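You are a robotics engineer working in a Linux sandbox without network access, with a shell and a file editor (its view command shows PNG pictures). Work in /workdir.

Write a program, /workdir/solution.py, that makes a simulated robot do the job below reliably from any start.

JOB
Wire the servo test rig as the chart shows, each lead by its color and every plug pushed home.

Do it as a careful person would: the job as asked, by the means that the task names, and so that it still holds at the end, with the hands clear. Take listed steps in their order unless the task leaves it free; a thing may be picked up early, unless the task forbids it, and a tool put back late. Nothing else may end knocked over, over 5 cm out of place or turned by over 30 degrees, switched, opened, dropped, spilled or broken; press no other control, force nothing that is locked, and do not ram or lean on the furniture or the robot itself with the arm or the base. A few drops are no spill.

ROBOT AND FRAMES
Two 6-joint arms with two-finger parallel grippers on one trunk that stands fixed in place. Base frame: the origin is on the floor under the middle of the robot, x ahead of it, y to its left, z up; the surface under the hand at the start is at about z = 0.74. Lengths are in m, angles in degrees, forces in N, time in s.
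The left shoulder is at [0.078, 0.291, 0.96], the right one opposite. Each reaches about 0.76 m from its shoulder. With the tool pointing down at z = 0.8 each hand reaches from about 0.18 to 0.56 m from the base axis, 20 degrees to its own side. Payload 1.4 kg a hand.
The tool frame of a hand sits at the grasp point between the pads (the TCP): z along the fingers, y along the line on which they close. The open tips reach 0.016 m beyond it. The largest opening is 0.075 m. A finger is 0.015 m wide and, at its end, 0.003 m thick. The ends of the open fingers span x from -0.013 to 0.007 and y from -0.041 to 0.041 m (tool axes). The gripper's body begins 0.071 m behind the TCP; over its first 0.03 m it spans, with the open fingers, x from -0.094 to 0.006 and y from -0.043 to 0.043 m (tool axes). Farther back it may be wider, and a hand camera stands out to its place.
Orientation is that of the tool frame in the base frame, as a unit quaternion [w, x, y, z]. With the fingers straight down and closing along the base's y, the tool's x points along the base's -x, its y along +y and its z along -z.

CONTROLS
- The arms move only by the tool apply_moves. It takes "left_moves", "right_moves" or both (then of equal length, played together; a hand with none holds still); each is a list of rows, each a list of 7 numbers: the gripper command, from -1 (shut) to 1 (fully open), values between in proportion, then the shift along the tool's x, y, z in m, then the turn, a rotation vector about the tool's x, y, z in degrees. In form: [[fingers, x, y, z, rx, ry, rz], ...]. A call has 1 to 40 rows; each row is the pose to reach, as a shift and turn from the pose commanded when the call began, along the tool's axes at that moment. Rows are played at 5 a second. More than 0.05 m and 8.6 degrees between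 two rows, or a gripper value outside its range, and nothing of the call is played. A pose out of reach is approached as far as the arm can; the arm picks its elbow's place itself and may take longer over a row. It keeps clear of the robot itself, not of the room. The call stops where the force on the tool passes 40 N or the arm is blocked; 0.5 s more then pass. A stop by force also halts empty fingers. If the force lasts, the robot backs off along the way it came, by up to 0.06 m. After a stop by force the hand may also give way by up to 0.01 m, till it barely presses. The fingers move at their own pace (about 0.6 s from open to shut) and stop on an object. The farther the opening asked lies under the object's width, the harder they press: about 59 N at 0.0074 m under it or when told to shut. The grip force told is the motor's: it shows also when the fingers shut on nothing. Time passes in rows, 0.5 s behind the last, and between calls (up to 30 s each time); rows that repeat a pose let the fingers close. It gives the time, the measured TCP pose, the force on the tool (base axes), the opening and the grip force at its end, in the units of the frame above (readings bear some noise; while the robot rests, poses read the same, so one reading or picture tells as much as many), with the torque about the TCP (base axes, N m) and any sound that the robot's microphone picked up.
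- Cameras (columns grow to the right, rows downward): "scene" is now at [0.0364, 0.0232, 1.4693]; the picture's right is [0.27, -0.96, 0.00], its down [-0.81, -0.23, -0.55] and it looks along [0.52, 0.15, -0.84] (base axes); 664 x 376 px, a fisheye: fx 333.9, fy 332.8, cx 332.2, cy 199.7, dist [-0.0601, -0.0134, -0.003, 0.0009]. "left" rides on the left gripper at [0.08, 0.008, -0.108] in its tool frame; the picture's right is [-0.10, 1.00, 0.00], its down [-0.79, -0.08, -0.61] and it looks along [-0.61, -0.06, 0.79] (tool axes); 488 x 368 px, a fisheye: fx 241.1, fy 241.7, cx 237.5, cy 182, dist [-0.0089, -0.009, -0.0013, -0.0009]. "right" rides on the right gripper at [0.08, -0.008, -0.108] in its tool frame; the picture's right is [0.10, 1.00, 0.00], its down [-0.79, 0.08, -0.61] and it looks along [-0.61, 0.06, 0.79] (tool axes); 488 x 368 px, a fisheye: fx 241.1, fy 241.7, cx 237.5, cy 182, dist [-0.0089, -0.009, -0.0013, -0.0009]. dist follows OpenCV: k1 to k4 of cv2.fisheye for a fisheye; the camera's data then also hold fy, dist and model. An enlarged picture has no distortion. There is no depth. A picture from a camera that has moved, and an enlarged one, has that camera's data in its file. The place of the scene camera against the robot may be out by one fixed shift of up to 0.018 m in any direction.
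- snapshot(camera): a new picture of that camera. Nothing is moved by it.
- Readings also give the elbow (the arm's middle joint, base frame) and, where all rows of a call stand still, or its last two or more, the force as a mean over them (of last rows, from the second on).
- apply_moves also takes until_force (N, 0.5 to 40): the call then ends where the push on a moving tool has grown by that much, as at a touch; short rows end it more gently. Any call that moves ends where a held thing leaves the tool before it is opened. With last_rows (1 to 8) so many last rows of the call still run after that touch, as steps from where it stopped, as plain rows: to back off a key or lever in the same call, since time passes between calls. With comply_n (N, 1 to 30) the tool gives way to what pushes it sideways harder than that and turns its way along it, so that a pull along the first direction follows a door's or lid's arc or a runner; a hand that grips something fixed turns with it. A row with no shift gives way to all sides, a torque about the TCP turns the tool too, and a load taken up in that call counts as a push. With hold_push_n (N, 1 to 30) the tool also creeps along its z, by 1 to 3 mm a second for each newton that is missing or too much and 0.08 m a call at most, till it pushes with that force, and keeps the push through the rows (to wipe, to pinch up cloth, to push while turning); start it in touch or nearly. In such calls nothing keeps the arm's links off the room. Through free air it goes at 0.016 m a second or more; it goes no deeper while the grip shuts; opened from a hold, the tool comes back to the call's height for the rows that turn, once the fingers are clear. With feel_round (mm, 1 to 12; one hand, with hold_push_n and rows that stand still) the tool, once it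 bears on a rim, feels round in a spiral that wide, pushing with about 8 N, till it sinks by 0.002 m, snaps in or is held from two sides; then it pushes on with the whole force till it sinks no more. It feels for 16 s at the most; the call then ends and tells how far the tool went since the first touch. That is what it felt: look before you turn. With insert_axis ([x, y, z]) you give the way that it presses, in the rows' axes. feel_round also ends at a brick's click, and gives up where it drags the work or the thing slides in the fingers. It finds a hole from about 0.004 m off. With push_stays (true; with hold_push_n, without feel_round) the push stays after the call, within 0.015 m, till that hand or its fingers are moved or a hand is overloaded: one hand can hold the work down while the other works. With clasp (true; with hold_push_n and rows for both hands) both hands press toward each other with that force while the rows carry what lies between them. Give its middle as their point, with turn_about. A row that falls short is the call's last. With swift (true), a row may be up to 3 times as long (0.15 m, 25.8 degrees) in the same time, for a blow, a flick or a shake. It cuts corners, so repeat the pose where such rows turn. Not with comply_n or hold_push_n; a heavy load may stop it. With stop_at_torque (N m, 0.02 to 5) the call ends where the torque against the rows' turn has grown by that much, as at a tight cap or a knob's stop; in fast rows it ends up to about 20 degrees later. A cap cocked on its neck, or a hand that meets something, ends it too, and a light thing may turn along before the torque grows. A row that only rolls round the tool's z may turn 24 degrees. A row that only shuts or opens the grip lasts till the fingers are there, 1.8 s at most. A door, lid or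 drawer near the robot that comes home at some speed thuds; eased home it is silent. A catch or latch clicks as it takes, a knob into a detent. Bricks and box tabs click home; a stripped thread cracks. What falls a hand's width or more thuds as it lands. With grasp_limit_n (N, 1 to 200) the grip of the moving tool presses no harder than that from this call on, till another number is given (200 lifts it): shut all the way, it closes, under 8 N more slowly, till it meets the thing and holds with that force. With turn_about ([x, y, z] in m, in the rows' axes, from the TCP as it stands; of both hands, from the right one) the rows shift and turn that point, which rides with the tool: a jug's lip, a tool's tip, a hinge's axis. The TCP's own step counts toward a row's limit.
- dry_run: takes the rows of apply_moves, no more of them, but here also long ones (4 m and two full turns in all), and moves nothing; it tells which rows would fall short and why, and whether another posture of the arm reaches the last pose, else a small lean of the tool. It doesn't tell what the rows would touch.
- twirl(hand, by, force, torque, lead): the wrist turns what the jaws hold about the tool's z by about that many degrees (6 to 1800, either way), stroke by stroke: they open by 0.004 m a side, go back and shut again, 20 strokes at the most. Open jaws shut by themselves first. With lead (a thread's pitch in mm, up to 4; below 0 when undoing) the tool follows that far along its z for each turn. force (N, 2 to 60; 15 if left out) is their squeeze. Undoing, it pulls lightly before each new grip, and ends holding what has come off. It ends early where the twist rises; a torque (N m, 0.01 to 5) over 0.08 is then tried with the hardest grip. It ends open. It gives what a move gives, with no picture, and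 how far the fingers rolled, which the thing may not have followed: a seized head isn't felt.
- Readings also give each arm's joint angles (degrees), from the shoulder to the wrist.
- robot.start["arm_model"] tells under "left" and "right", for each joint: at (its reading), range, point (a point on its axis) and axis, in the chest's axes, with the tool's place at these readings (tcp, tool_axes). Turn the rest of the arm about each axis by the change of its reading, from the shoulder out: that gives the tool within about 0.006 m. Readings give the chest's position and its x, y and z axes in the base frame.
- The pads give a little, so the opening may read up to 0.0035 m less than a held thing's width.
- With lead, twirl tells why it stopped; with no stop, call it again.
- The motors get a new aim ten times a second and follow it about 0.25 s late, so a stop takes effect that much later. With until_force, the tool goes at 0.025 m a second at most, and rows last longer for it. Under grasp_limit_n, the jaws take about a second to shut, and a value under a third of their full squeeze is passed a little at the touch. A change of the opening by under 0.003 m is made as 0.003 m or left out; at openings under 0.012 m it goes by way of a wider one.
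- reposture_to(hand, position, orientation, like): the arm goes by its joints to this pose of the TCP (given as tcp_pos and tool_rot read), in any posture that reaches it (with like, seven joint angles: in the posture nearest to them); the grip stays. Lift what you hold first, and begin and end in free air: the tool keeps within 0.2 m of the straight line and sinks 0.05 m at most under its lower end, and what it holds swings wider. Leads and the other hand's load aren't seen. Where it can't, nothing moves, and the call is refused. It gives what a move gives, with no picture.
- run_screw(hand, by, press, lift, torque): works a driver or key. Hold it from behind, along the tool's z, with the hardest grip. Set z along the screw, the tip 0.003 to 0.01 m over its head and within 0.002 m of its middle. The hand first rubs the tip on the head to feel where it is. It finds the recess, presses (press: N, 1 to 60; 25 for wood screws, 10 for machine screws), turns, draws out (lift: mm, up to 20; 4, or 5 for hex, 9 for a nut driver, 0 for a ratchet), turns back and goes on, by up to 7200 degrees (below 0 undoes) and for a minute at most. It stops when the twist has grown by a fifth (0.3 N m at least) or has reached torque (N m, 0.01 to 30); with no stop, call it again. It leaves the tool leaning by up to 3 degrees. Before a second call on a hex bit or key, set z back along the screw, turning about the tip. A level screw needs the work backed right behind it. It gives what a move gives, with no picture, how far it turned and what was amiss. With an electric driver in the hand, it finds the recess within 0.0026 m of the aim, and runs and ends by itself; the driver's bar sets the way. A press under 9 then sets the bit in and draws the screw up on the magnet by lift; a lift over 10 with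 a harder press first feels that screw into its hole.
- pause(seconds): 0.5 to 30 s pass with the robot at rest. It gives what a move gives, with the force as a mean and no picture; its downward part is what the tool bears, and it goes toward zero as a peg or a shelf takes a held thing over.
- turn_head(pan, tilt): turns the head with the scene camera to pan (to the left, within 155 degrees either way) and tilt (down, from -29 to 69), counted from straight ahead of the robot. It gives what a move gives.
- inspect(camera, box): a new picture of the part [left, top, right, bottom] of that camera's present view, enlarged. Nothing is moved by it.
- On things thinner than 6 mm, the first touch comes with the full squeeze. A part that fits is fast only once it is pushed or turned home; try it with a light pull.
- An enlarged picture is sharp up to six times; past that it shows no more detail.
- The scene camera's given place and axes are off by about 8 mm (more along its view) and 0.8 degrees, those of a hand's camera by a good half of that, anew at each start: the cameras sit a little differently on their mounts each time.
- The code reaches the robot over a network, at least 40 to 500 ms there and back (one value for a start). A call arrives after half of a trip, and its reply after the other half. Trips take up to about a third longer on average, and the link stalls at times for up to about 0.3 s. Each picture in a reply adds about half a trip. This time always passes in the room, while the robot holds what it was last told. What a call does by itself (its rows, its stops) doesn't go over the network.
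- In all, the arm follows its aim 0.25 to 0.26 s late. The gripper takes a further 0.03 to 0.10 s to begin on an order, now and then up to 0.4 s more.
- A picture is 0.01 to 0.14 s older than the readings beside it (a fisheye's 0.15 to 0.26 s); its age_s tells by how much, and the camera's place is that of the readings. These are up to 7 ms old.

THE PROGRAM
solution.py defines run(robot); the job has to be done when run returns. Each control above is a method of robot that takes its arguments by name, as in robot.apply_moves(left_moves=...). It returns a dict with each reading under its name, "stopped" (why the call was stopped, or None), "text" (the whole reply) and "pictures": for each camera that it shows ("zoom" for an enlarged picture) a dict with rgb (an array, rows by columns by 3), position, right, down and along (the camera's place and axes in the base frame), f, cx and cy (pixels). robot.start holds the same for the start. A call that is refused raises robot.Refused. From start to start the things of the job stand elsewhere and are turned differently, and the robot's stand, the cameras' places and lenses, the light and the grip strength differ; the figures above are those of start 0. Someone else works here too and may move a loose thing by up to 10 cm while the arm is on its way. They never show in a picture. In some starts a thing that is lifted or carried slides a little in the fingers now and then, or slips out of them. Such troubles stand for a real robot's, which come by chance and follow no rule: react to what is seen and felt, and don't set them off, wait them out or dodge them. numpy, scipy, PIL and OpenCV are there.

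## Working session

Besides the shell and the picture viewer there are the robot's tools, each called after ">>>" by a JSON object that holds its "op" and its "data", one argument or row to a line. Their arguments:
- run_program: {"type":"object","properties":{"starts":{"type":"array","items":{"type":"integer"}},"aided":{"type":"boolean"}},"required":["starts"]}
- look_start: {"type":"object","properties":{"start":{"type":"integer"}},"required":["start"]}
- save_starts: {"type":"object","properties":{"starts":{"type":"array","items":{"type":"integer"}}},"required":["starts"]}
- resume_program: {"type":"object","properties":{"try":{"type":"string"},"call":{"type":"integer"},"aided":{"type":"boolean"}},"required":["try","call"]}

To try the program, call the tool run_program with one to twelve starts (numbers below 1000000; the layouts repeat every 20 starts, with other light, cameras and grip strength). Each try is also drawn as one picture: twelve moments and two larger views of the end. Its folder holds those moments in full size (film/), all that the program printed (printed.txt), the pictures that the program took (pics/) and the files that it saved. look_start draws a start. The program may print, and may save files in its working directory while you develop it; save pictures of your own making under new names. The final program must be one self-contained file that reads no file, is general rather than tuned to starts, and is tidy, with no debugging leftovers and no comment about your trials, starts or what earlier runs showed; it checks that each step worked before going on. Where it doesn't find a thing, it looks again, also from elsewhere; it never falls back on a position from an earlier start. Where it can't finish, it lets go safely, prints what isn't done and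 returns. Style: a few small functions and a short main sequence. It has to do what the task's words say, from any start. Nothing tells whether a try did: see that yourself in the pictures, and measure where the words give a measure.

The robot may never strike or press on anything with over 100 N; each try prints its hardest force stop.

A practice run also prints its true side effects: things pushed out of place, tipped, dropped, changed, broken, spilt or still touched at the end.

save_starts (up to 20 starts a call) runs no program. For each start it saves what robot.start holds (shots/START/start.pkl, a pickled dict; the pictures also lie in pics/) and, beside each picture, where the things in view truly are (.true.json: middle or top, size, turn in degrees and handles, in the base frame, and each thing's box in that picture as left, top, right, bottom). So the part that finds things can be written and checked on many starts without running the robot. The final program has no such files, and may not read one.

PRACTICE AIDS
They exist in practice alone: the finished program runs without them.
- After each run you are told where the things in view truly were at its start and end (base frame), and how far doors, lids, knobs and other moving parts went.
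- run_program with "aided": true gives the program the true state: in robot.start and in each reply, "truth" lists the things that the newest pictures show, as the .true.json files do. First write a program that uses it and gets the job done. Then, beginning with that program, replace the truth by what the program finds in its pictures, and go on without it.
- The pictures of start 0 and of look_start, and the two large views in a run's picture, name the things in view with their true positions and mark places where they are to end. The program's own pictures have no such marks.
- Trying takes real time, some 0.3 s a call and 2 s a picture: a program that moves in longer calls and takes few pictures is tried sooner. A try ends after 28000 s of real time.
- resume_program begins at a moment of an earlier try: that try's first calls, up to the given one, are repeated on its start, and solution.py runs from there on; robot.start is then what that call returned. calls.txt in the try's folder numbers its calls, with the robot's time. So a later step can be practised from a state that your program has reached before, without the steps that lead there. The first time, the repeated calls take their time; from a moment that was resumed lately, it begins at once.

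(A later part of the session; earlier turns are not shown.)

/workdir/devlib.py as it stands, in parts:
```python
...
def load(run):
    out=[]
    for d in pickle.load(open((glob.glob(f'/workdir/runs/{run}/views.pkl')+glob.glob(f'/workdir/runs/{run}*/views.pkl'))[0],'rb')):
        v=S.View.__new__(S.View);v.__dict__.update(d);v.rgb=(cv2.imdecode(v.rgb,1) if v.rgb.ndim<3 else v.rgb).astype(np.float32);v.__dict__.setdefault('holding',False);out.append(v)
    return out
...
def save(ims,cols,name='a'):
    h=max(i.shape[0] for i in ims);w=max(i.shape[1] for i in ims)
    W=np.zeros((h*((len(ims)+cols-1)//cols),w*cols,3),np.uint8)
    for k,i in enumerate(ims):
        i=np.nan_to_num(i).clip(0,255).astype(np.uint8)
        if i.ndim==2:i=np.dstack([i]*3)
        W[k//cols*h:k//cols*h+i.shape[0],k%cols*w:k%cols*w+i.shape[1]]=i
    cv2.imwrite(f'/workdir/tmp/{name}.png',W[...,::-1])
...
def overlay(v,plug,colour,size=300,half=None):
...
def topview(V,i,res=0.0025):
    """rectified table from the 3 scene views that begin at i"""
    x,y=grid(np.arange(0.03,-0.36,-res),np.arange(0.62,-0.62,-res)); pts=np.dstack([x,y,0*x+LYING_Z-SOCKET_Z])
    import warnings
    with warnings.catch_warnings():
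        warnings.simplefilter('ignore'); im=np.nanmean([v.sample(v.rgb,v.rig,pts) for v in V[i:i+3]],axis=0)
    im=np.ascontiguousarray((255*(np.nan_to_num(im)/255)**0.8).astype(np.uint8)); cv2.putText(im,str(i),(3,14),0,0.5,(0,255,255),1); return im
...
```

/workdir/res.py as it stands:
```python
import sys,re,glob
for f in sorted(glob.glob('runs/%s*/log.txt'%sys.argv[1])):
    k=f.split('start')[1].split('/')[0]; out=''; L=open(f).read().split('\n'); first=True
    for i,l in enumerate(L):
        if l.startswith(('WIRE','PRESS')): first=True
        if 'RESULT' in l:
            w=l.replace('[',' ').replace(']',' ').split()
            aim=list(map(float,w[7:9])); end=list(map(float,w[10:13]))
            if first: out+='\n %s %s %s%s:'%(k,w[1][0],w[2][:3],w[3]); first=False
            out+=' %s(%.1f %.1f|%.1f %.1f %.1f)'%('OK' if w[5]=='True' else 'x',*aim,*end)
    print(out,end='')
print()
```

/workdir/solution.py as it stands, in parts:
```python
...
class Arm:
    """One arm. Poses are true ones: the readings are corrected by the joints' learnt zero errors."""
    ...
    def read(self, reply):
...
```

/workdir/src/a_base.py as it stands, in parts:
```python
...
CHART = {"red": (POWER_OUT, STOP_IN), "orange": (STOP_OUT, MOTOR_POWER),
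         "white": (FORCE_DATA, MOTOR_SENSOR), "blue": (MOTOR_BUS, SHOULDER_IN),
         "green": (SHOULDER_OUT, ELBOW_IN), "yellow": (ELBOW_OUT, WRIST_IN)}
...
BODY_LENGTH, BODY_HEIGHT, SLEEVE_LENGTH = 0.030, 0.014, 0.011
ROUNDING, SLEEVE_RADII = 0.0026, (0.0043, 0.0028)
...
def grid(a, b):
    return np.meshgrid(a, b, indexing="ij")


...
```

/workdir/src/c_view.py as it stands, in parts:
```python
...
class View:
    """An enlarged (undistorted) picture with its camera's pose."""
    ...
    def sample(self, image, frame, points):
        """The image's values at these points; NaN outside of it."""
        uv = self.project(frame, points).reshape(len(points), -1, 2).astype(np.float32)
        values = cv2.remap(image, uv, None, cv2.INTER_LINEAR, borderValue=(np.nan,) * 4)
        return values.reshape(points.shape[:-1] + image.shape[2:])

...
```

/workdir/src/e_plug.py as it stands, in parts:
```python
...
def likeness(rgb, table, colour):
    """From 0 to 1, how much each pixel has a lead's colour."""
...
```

View /workdir/tmp/a.png

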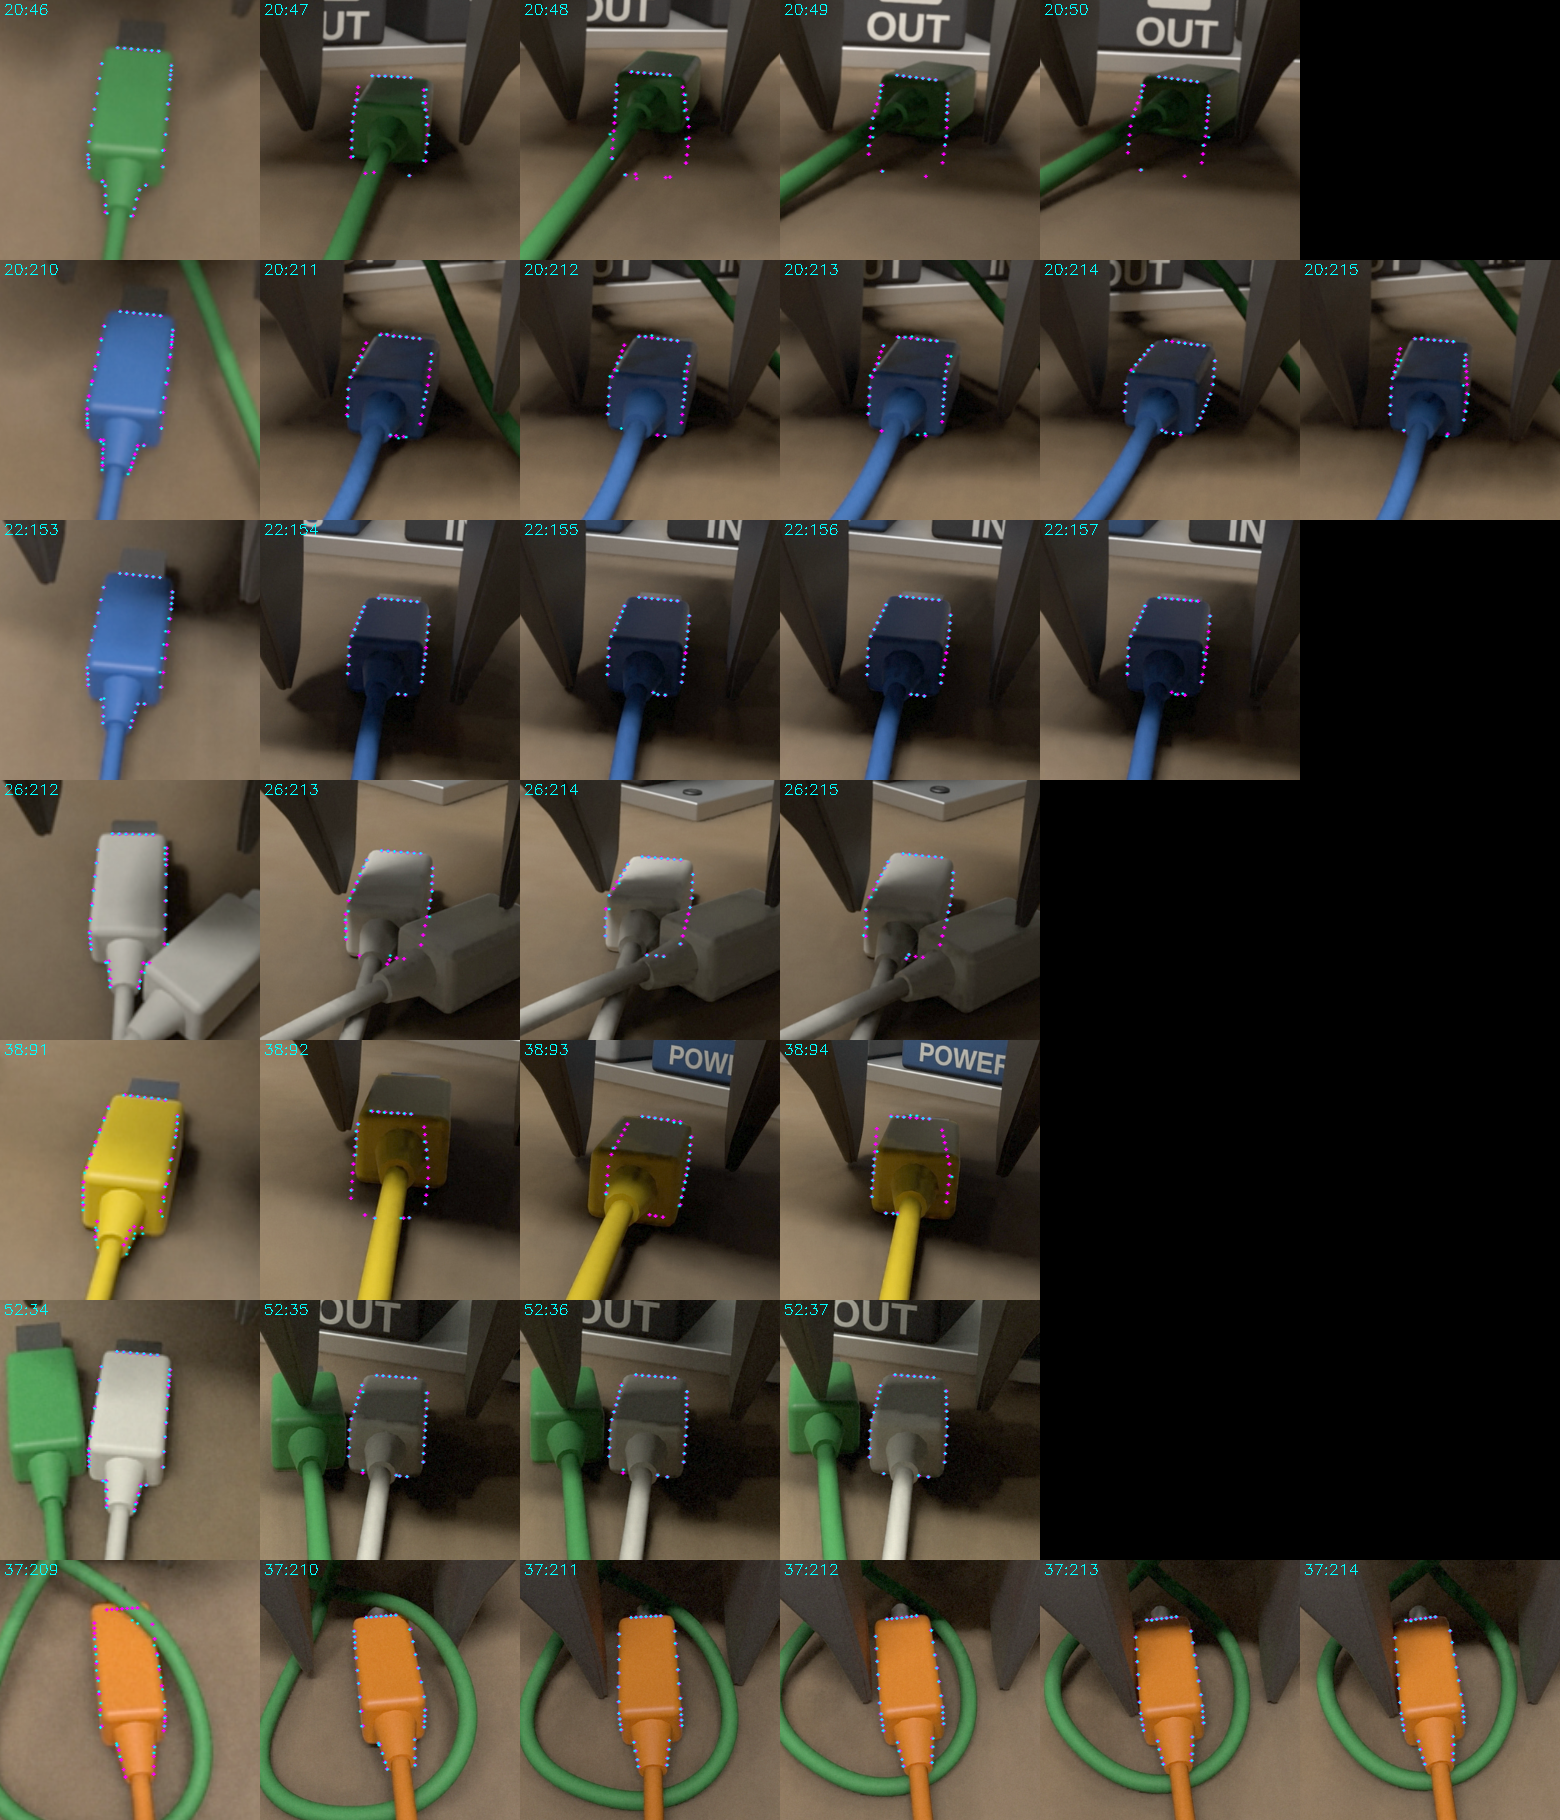

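```bash
cd /workdir && cat > pk.py <<'EOF'
# pk.py run:id,id,... : hand views with the fitted plug; a step's first id gives the top view round y (id@y in mm)
from devlib import *
ims=[]
for a in sys.argv[1:]:
    run,ids=a.split(':'); V=load(run)
    for t in ids.split(','):
        i=int(t.split('@')[0]); v=V[i]
        if '@' in t: im=topview(V,i,0.0012); k=int(np.clip((0.62-int(t.split('@')[1])/1000)/0.0012-150,0,730)); im=im[:300,k:k+300].copy()
        elif hasattr(v,'plug'): im=overlay(v,v.plug,v.colour,300,half=v.rgb.shape[0]/2.2).copy()
        else: im=cv2.resize((255*(v.rgb/255)**0.7).astype(np.uint8),(300,300),interpolation=cv2.INTER_AREA)[::-1,::-1].copy()
        cv2.putText(im,run[-2:]+':'+str(i),(3,30),0,0.5,(0,255,255),1); ims.append(im)
save(ims,5)
EOF
rm tmp/a.png; ./py pk.py 026_start37:42@-220,45,51,53,54,55@-200,58,70,71,72@-200 026_start39:89@-100,92,97,99,100 026_start26:50@-180,53,54,55,56@-180 2>&1 | tail -3
```

```text
(no output)
```

View /workdir/tmp/a.png

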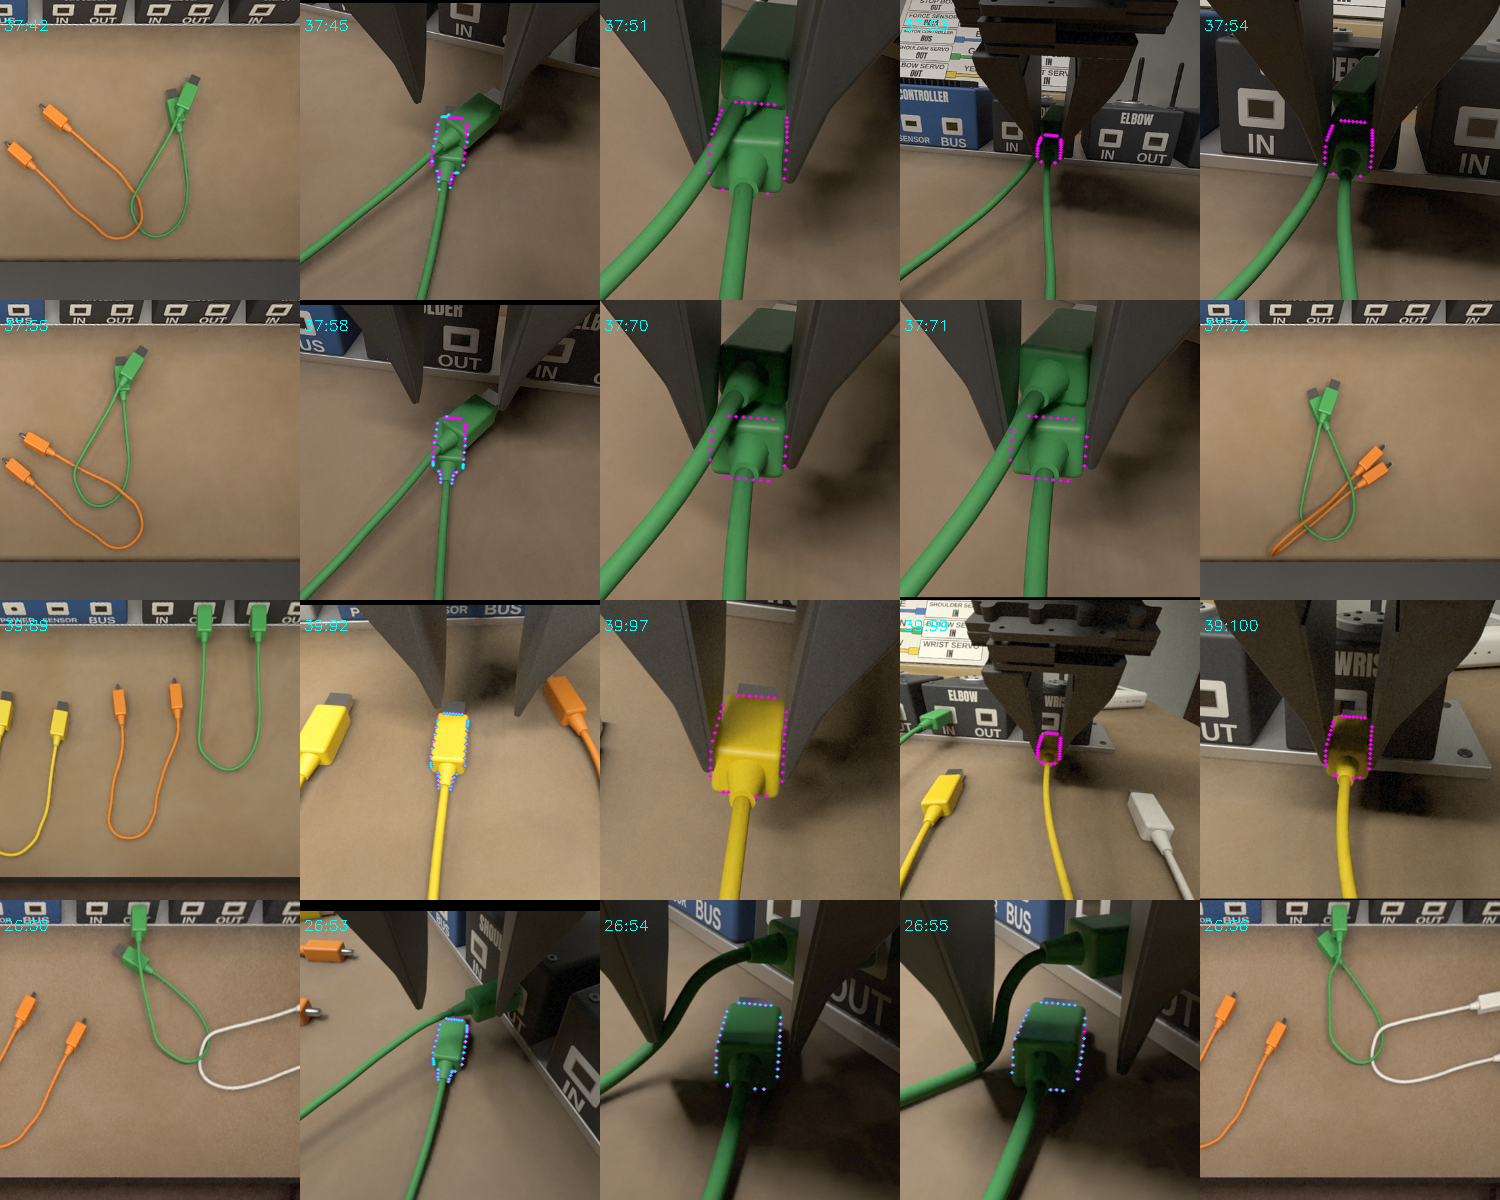

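```bash
cd /workdir && ./py -c "
from devlib import *
A=pickle.load(open('runs/026_start22/appr.pkl','rb'))
for side,t,want,way,back,aim,q,op in A:
    if 1054<t<1125: print(side[0],t,'err',np.degrees(want-q),'lead',np.degrees(aim-want),'back',np.degrees(back))
" | head -16; cat > tmp/mer.py <<'EOF'
import re,glob,numpy as np
rows=[]
for f in glob.glob('runs/02[36]*/log.txt'):
    for b in re.split(r'STEP t \S+ view ',open(f).read())[1:]:
        m=re.search(r'chosen #(\d+) (\w+) score ([\d.]+)',b)
        if m and 'PRESS' not in b:
            s=re.search(r'SETBACK \w+ (.*)',b); rows.append((float(m[3]),m[2],(s[1].replace(m[2],'').replace('the ','')[:26] if s else 'ok'),f[5:16],m[1]))
rows.sort()
for r in rows:
    if r[0]<0.76: print(*r,end=' | ')
print()
for lo,hi in ((0,.7),(.7,.76),(.76,.8),(.8,.85),(.85,.9),(.9,1.1)):
    g=[r for r in rows if lo<=r[0]<hi]; print(lo,hi,len(g),sum(r[2]=='ok' for r in g))
EOF
python3 tmp/mer.py
```

```text
r 1073.9 err [-0.55 -0.07 -2.05  2.03  0.26 -0.1 ] lead [-0.59  1.16  0.6  -1.25 -1.07 -1.06] back [ 0.   -2.29 -0.6   2.89  0.    0.  ]
r 1078.3 err [-0.32  0.18 -1.01  0.67  0.27  0.34] lead [-0.81  1.13  0.26 -0.91 -0.96 -1.1 ] back [ 0.   -2.32 -0.52  2.83  0.    0.  ]
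r 1080.8 err [-0.21  0.33 -1.16  0.49  0.46  0.01] lead [-0.94  1.21 -0.09 -0.64 -0.86 -0.97] back [ 0.   -2.32 -0.52  2.83  0.    0.  ]
r 1083.4 err [-0.04  0.07 -0.91  0.84  0.08 -0.14] lead [-1.02  1.34 -0.43 -0.45 -0.67 -0.96] back [ 0.   -2.32 -0.52  2.83  0.    0.  ]
r 1086.0 err [-0.2   0.16 -0.99  0.58 -0.09 -0.17] lead [-1.04  1.37 -0.43 -0.11 -0.64 -1.02] back [ 0.   -2.32 -0.52  2.83  0.    0.  ]
r 1090.3 err [-0.26  0.1  -0.54 -0.45  0.07  0.07] lead [-1.12  1.43 -0.43  0.12 -0.67 -1.09] back [ 0.   -2.33 -0.52  2.85  0.    0.  ]
r 1092.9 err [-0.05  0.07 -0.5  -0.39  0.17 -0.09] lead [-1.22  1.47 -0.43 -0.06 -0.65 -1.06] back [ 0.   -2.33 -0.52  2.85  0.    0.  ]
r 1095.4 err [-0.08  0.06 -0.76  0.42  0.09 -0.01] lead [-1.24  1.5  -0.43 -0.21 -0.58 -1.09] back [ 0.   -2.33 -0.52  2.85  0.    0.  ]
r 1098.0 err [ 0.09  0.06 -0.69  0.17  0.25  0.33] lead [-1.27  1.52 -0.43 -0.04 -0.54 -1.1 ] back [ 0.   -2.33 -0.52  2.85  0.    0.  ]
r 1102.4 err [-0.13  0.09 -0.55 -0.12 -0.04 -0.05] lead [-1.24  1.55 -0.43  0.02 -0.44 -0.97] back [ 0.   -2.36 -0.5   2.86  0.    0.  ]
r 1104.9 err [-0.14  0.19 -0.6  -0.5  -0.25 -0.06] lead [-1.29  1.58 -0.43 -0.03 -0.46 -0.99] back [ 0.   -2.36 -0.5   2.86  0.    0.  ]
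r 1107.5 err [ 0.04  0.08 -0.74  0.34  0.13  0.01] lead [-1.35  1.66 -0.43 -0.22 -0.56 -1.01] back [ 0.   -2.36 -0.5   2.86  0.    0.  ]
0.28 white  plug is not where it was 023_start19 214 | 0.29 white  plug is not where it was 023_start19 218 | 0.32 orange  plug is not where it was 023_start18 207 | 0.38 orange  plug is not where it was 023_start18 203 | 0.41 orange  plug is not where it was 023_start18 211 | 0.42 orange  plug is not where it was 023_start18 177 | 0.42 yellow  plug is not where it was 026_start34 433 | 0.46 orange  plug is not where it was 023_start18 215 | 0.49 orange  plug is not where it was 023_start18 195 | 0.51 orange  plug is not where it was 023_start18 199 | 0.53 yellow  plug does not meet plate 023_start32 224 | 0.54 green ok 023_start17 45 | 0.57 yellow  plug does not sit right i 026_start34 335 | 0.58 yellow  plug does not sit right i 023_start32 122 | 0.58 yellow  plug does not sit right i 026_start34 376 | 0.58 yellow  plug has moved 023_start32 137 | 0.59 yellow  plug does not sit right i 026_start34 355 | 0.6 yellow  plug has moved 023_start14 145 | 0.6 yellow  plug has moved 023_start16 126 | 0.61 green  plug has moved 026_start37 75 | 0.61 white fingers do not get round   023_start32 173 | 0.61 yellow  plug does not sit right i 026_start34 314 | 0.63 green  plug does not meet plate 026_start37 45 | 0.63 yellow  plug has moved 023_start18 97 | 0.63 yellow ok 023_start32 128 | 0.63 yellow out of reach 026_start28 103 | 0.63 yellow out of reach 026_start28 110 | 0.66 green  plug has slid in fingers 026_start37 58 | 0.66 white  plug does not sit right i 023_start19 241 | 0.66 yellow  plug does not sit right i 023_start18 116 | 0.67 white out of reach 023_start19 222 | 0.69 white out of reach 023_start32 40 | 0.71 yellow fingers do not get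 round   026_start38 91 | 0.72 white  plug does not sit right i 023_start19 277 | 0.72 white  plug has moved 023_start19 283 | 0.72 yellow ok 026_start26 130 | 0.73 blue  plug has moved 023_start30 264 | 0.74 white  plug does not sit right i 023_start19 257 | 0.74 white  plug does not sit right i 023_start19 269 | 0.74 yellow  plug does not line up 023_start30 91 | 0.74 yellow ok 023_start18 126 | 0.75 white  plug does not sit right i 023_start19 263 | 0.75 yellow  plug does not sit right i 023_start32 115 | 0.75 yellow ok 023_start24 126 | 
0 0.7 32 2
0.7 0.76 12 3
0.76 0.8 17 10
0.8 0.85 42 26
0.85 0.9 60 37
0.9 1.1 253 242
```

```bash
cd /workdir && ./py -c "
from devlib import *
import re
E=[];X=[]
for d in sorted(glob.glob('runs/026_start*')):
    A=pickle.load(open(d+'/appr.pkl','rb'))
    for side in ('left','right'):
        a=[r for r in A if r[0]==side]
        ex=np.degrees([(aim-want-way*Arm.FRICTION)*way for _,t,want,way,back,aim,q,op in a])
        er=np.degrees([(want-q)*way for _,t,want,way,back,aim,q,op in a])
        print(d[-2:],side[0],len(a),'extra med',np.median(ex,0).round(1),'p5',np.percentile(ex,5,axis=0).round(1),'|err|',np.median(abs(er),0).round(2))
" ; grep -c "   line" runs/026*/log.txt | cut -d: -f2 | xargs; grep -c "RESULT" runs/026*/log.txt | cut -d: -f2| xargs; python3 res.py 026 | grep " x("
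```

```text
20 l 60 extra med [-0.  -0.  -0.2 -0.4 -0.2 -0.1] p5 [-0.3 -0.2 -1.4 -1.4 -0.3 -0.4] |err| [0.1  0.08 0.32 0.24 0.14 0.11]
20 r 87 extra med [-0.2  0.  -0.4 -0.4 -0.1 -0.1] p5 [-1.4 -1.1 -1.4 -1.4 -0.7 -0.5] |err| [0.16 0.19 0.18 0.21 0.13 0.12]
22 l 47 extra med [-0.   0.  -0.  -0.4  0.1  0.1] p5 [-0.2 -0.2 -1.3 -1.3 -0.  -0.3] |err| [0.08 0.12 0.29 0.28 0.16 0.16]
22 r 64 extra med [ 0.1  0.  -0.3 -0.3  0.1  0.2] p5 [ 0.  -0.2 -1.4 -1.3 -0.3  0. ] |err| [0.11 0.1  0.23 0.27 0.17 0.1 ]
26 l 48 extra med [ 0.1 -0.  -0.1 -0.3  0.1  0.1] p5 [-0.  -0.1 -0.4 -0.5 -0.  -0. ] |err| [0.06 0.08 0.13 0.25 0.14 0.11]
26 r 83 extra med [ 0.   0.3 -0.2 -0.2  0.1  0. ] p5 [-0.8 -0.1 -1.4 -1.4 -0.2 -0.3] |err| [0.12 0.27 0.32 0.31 0.14 0.15]
28 l 58 extra med [ 0.   0.  -0.1 -0.3 -0.1 -0.1] p5 [-0.1 -0.1 -0.4 -0.6 -0.3 -0.6] |err| [0.07 0.12 0.17 0.22 0.11 0.12]
28 r 54 extra med [-0.1  0.1 -0.2 -0.2 -0.  -0.1] p5 [-0.9 -1.  -1.4 -1.1 -0.4 -0.4] |err| [0.13 0.22 0.25 0.32 0.14 0.15]
33 l 99 extra med [-0.  -0.  -0.3 -0.3 -0.  -0.1] p5 [-1.4 -0.8 -1.4 -1.4 -0.5 -0.5] |err| [0.12 0.11 0.25 0.19 0.12 0.11]
33 r 42 extra med [-0.  -0.1 -0.2 -0.3  0.  -0.1] p5 [-0.3 -0.2 -1.1 -1.2 -0.3 -0.7] |err| [0.1  0.15 0.42 0.29 0.24 0.23]
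34 l 103 extra med [-0.   0.  -0.2 -0.2  0.  -0.1] p5 [-0.6 -0.5 -1.4 -1.3 -0.2 -0.4] |err| [0.12 0.18 0.23 0.25 0.15 0.12]
34 r 106 extra med [ 0.  -0.  -0.2 -0.2 -0.1 -0.1] p5 [-0.1 -0.8 -0.6 -0.7 -0.3 -0.2] |err| [0.08 0.16 0.19 0.23 0.13 0.12]
37 l 71 extra med [-0.  -0.  -0.4 -0.2 -0.1  0. ] p5 [-0.1 -0.2 -1.4 -1.2 -0.4 -0.1] |err| [0.06 0.13 0.18 0.3  0.15 0.1 ]
37 r 78 extra med [ 0.  -0.1 -0.2 -0.5 -0.  -0. ] p5 [-0.8 -0.9 -0.7 -1.4 -0.4 -0.9] |err| [0.12 0.13 0.14 0.23 0.16 0.11]
38 l 49 extra med [-0.   0.1 -0.1 -0.2  0.   0.1] p5 [-0.2 -0.1 -0.9 -0.8 -0.1 -0. ] |err| [0.06 0.08 0.15 0.24 0.11 0.13]
38 r 48 extra med [ 0.1  0.2  0.  -0.1 -0.3 -0.1] p5 [-0.7 -0.7 -0.4 -0.5 -1.4 -0.4] |err| [0.1  0.25 0.24 0.29 0.18 0.14]
39 l 46 extra med [ 0.1  0.  -0.1 -0.1 -0.   0. ] p5 [-0.  -0.2 -0.6 -0.4 -0.2 -0.2] |err| [0.06 0.13 0.21 0.22 0.1  0.1 ]
39 r 61 extra med [ 0.  -0.2 -0.1 -0.4 -0.1 -0. ] p5 [-1.1 -0.7 -0.5 -0.6 -0.4 -0.2] |err| [0.14 0.15 0.23 0.18 0.13 0.14]
52 l 60 extra med [ 0.  -0.1 -0.3 -0.2 -0.   0. ] p5 [-1.2 -0.7 -0.7 -1.  -0.2 -0.8] |err| [0.14 0.13 0.19 0.22 0.11 0.12]
52 r 83 extra med [-0.1  0.1 -0.  -0.1 -0.3 -0.1] p5 [-1.  -0.8 -0.5 -1.1 -0.9 -0.6] |err| [0.1  0.47 0.17 0.37 0.13 0.14]
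56 43 47 43 82 91 56 38 59 51
12 12 13 12 13 27 13 12 12 12
 33 r blu7: x(-0.3 -0.2|-6.4 -0.4 -0.4) OK(-0.4 0.1|-1.2 -0.1 2.4)
 34 r yel10: x(-0.6 0.8|-1.3 0.1 0.2) x(0.1 -0.0|-1.2 0.1 -0.0) x(0.1 0.0|-1.2 0.2 0.1) x(0.5 0.8|-5.7 0.2 3.4) x(0.2 0.0|-3.6 0.2 0.3) x(0.2 -0.1|-3.6 0.2 -0.0) OK(0.2 1.6|1.1 0.2 0.4)
 37 r yel11: x(-0.7 0.2|-12.4 -4.0 -2.9) OK(-0.8 0.2|0.3 -0.6 1.0)
```

```bash
cd /workdir && cat > tmp/cov.py <<'EOF'
from devlib import *
import os
def covered(view, colour, plug):
    x, y = grid(np.arange(-0.022, 0.0131, 0.0005), np.linspace(-0.002, 0.002, 5))
    top = view.sample(view.rgb, plug, np.dstack([x, y, np.where(x < -BODY_LENGTH / 2, SLEEVE_RADII[0], BODY_HEIGHT / 2)]))
    top = np.nan_to_num(top)
    return max((likeness(top, view.table, other).mean(),other) for other in CHART if other != colour)
rows=[]
for d in sorted(glob.glob('/workdir/runs/02[136]_start*')):
    run=os.path.basename(d)
    try: V=pickle.load(open(d+'/views.pkl','rb'))
    except Exception as e: continue
    for dd in V:
        if dd.get('kind')=='chosen':
            v=View.__new__(View); v.__dict__.update(dd); v.rgb=cv2.imdecode(v.rgb,1).astype(np.float32)
            c,o=covered(v,v.colour,v.plug)
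            rows.append((c,o,run,v.n,v if c>0.03 else None))
rows.sort(key=lambda r:-r[0]); print(len(rows),[round(float(r[0]),2) for r in rows[:70]])
ims=[]
for c,o,run,n,v in [r for r in rows if r[4] is not None][:48]:
    del v.dev; im=overlay(v,v.plug,v.colour,190).copy(); cv2.putText(im,'%s:%d %s %.2f'%(run[2]+run[-2:],n,o[0],c),(3,14),0,0.5,(0,255,255),1); ims.append(im)
save(ims,8)
EOF
rm tmp/a.png; ./py tmp/cov.py
```

```text
586 [0.97, 0.95, 0.94, 0.76, 0.32, 0.27, 0.22, 0.22, 0.2, 0.18, 0.18, 0.16, 0.16, 0.15, 0.15, 0.14, 0.14, 0.11, 0.1, 0.07, 0.06, 0.06, 0.05, 0.04, 0.04, 0.04, 0.03, 0.03, 0.03, 0.03, 0.02, 0.02, 0.02, 0.02, 0.01, 0.01, 0.01, 0.01, 0.01, 0.01, 0.01, 0.01, 0.01, 0.01, 0.01, 0.01, 0.01, 0.01, 0.01, 0.01, 0.01, 0.01, 0.01, 0.01, 0.01, 0.01, 0.01, 0.01, 0.01, 0.01, 0.01, 0.01, 0.01, 0.01, 0.01, 0.01, 0.01, 0.01, 0.01, 0.01]
```

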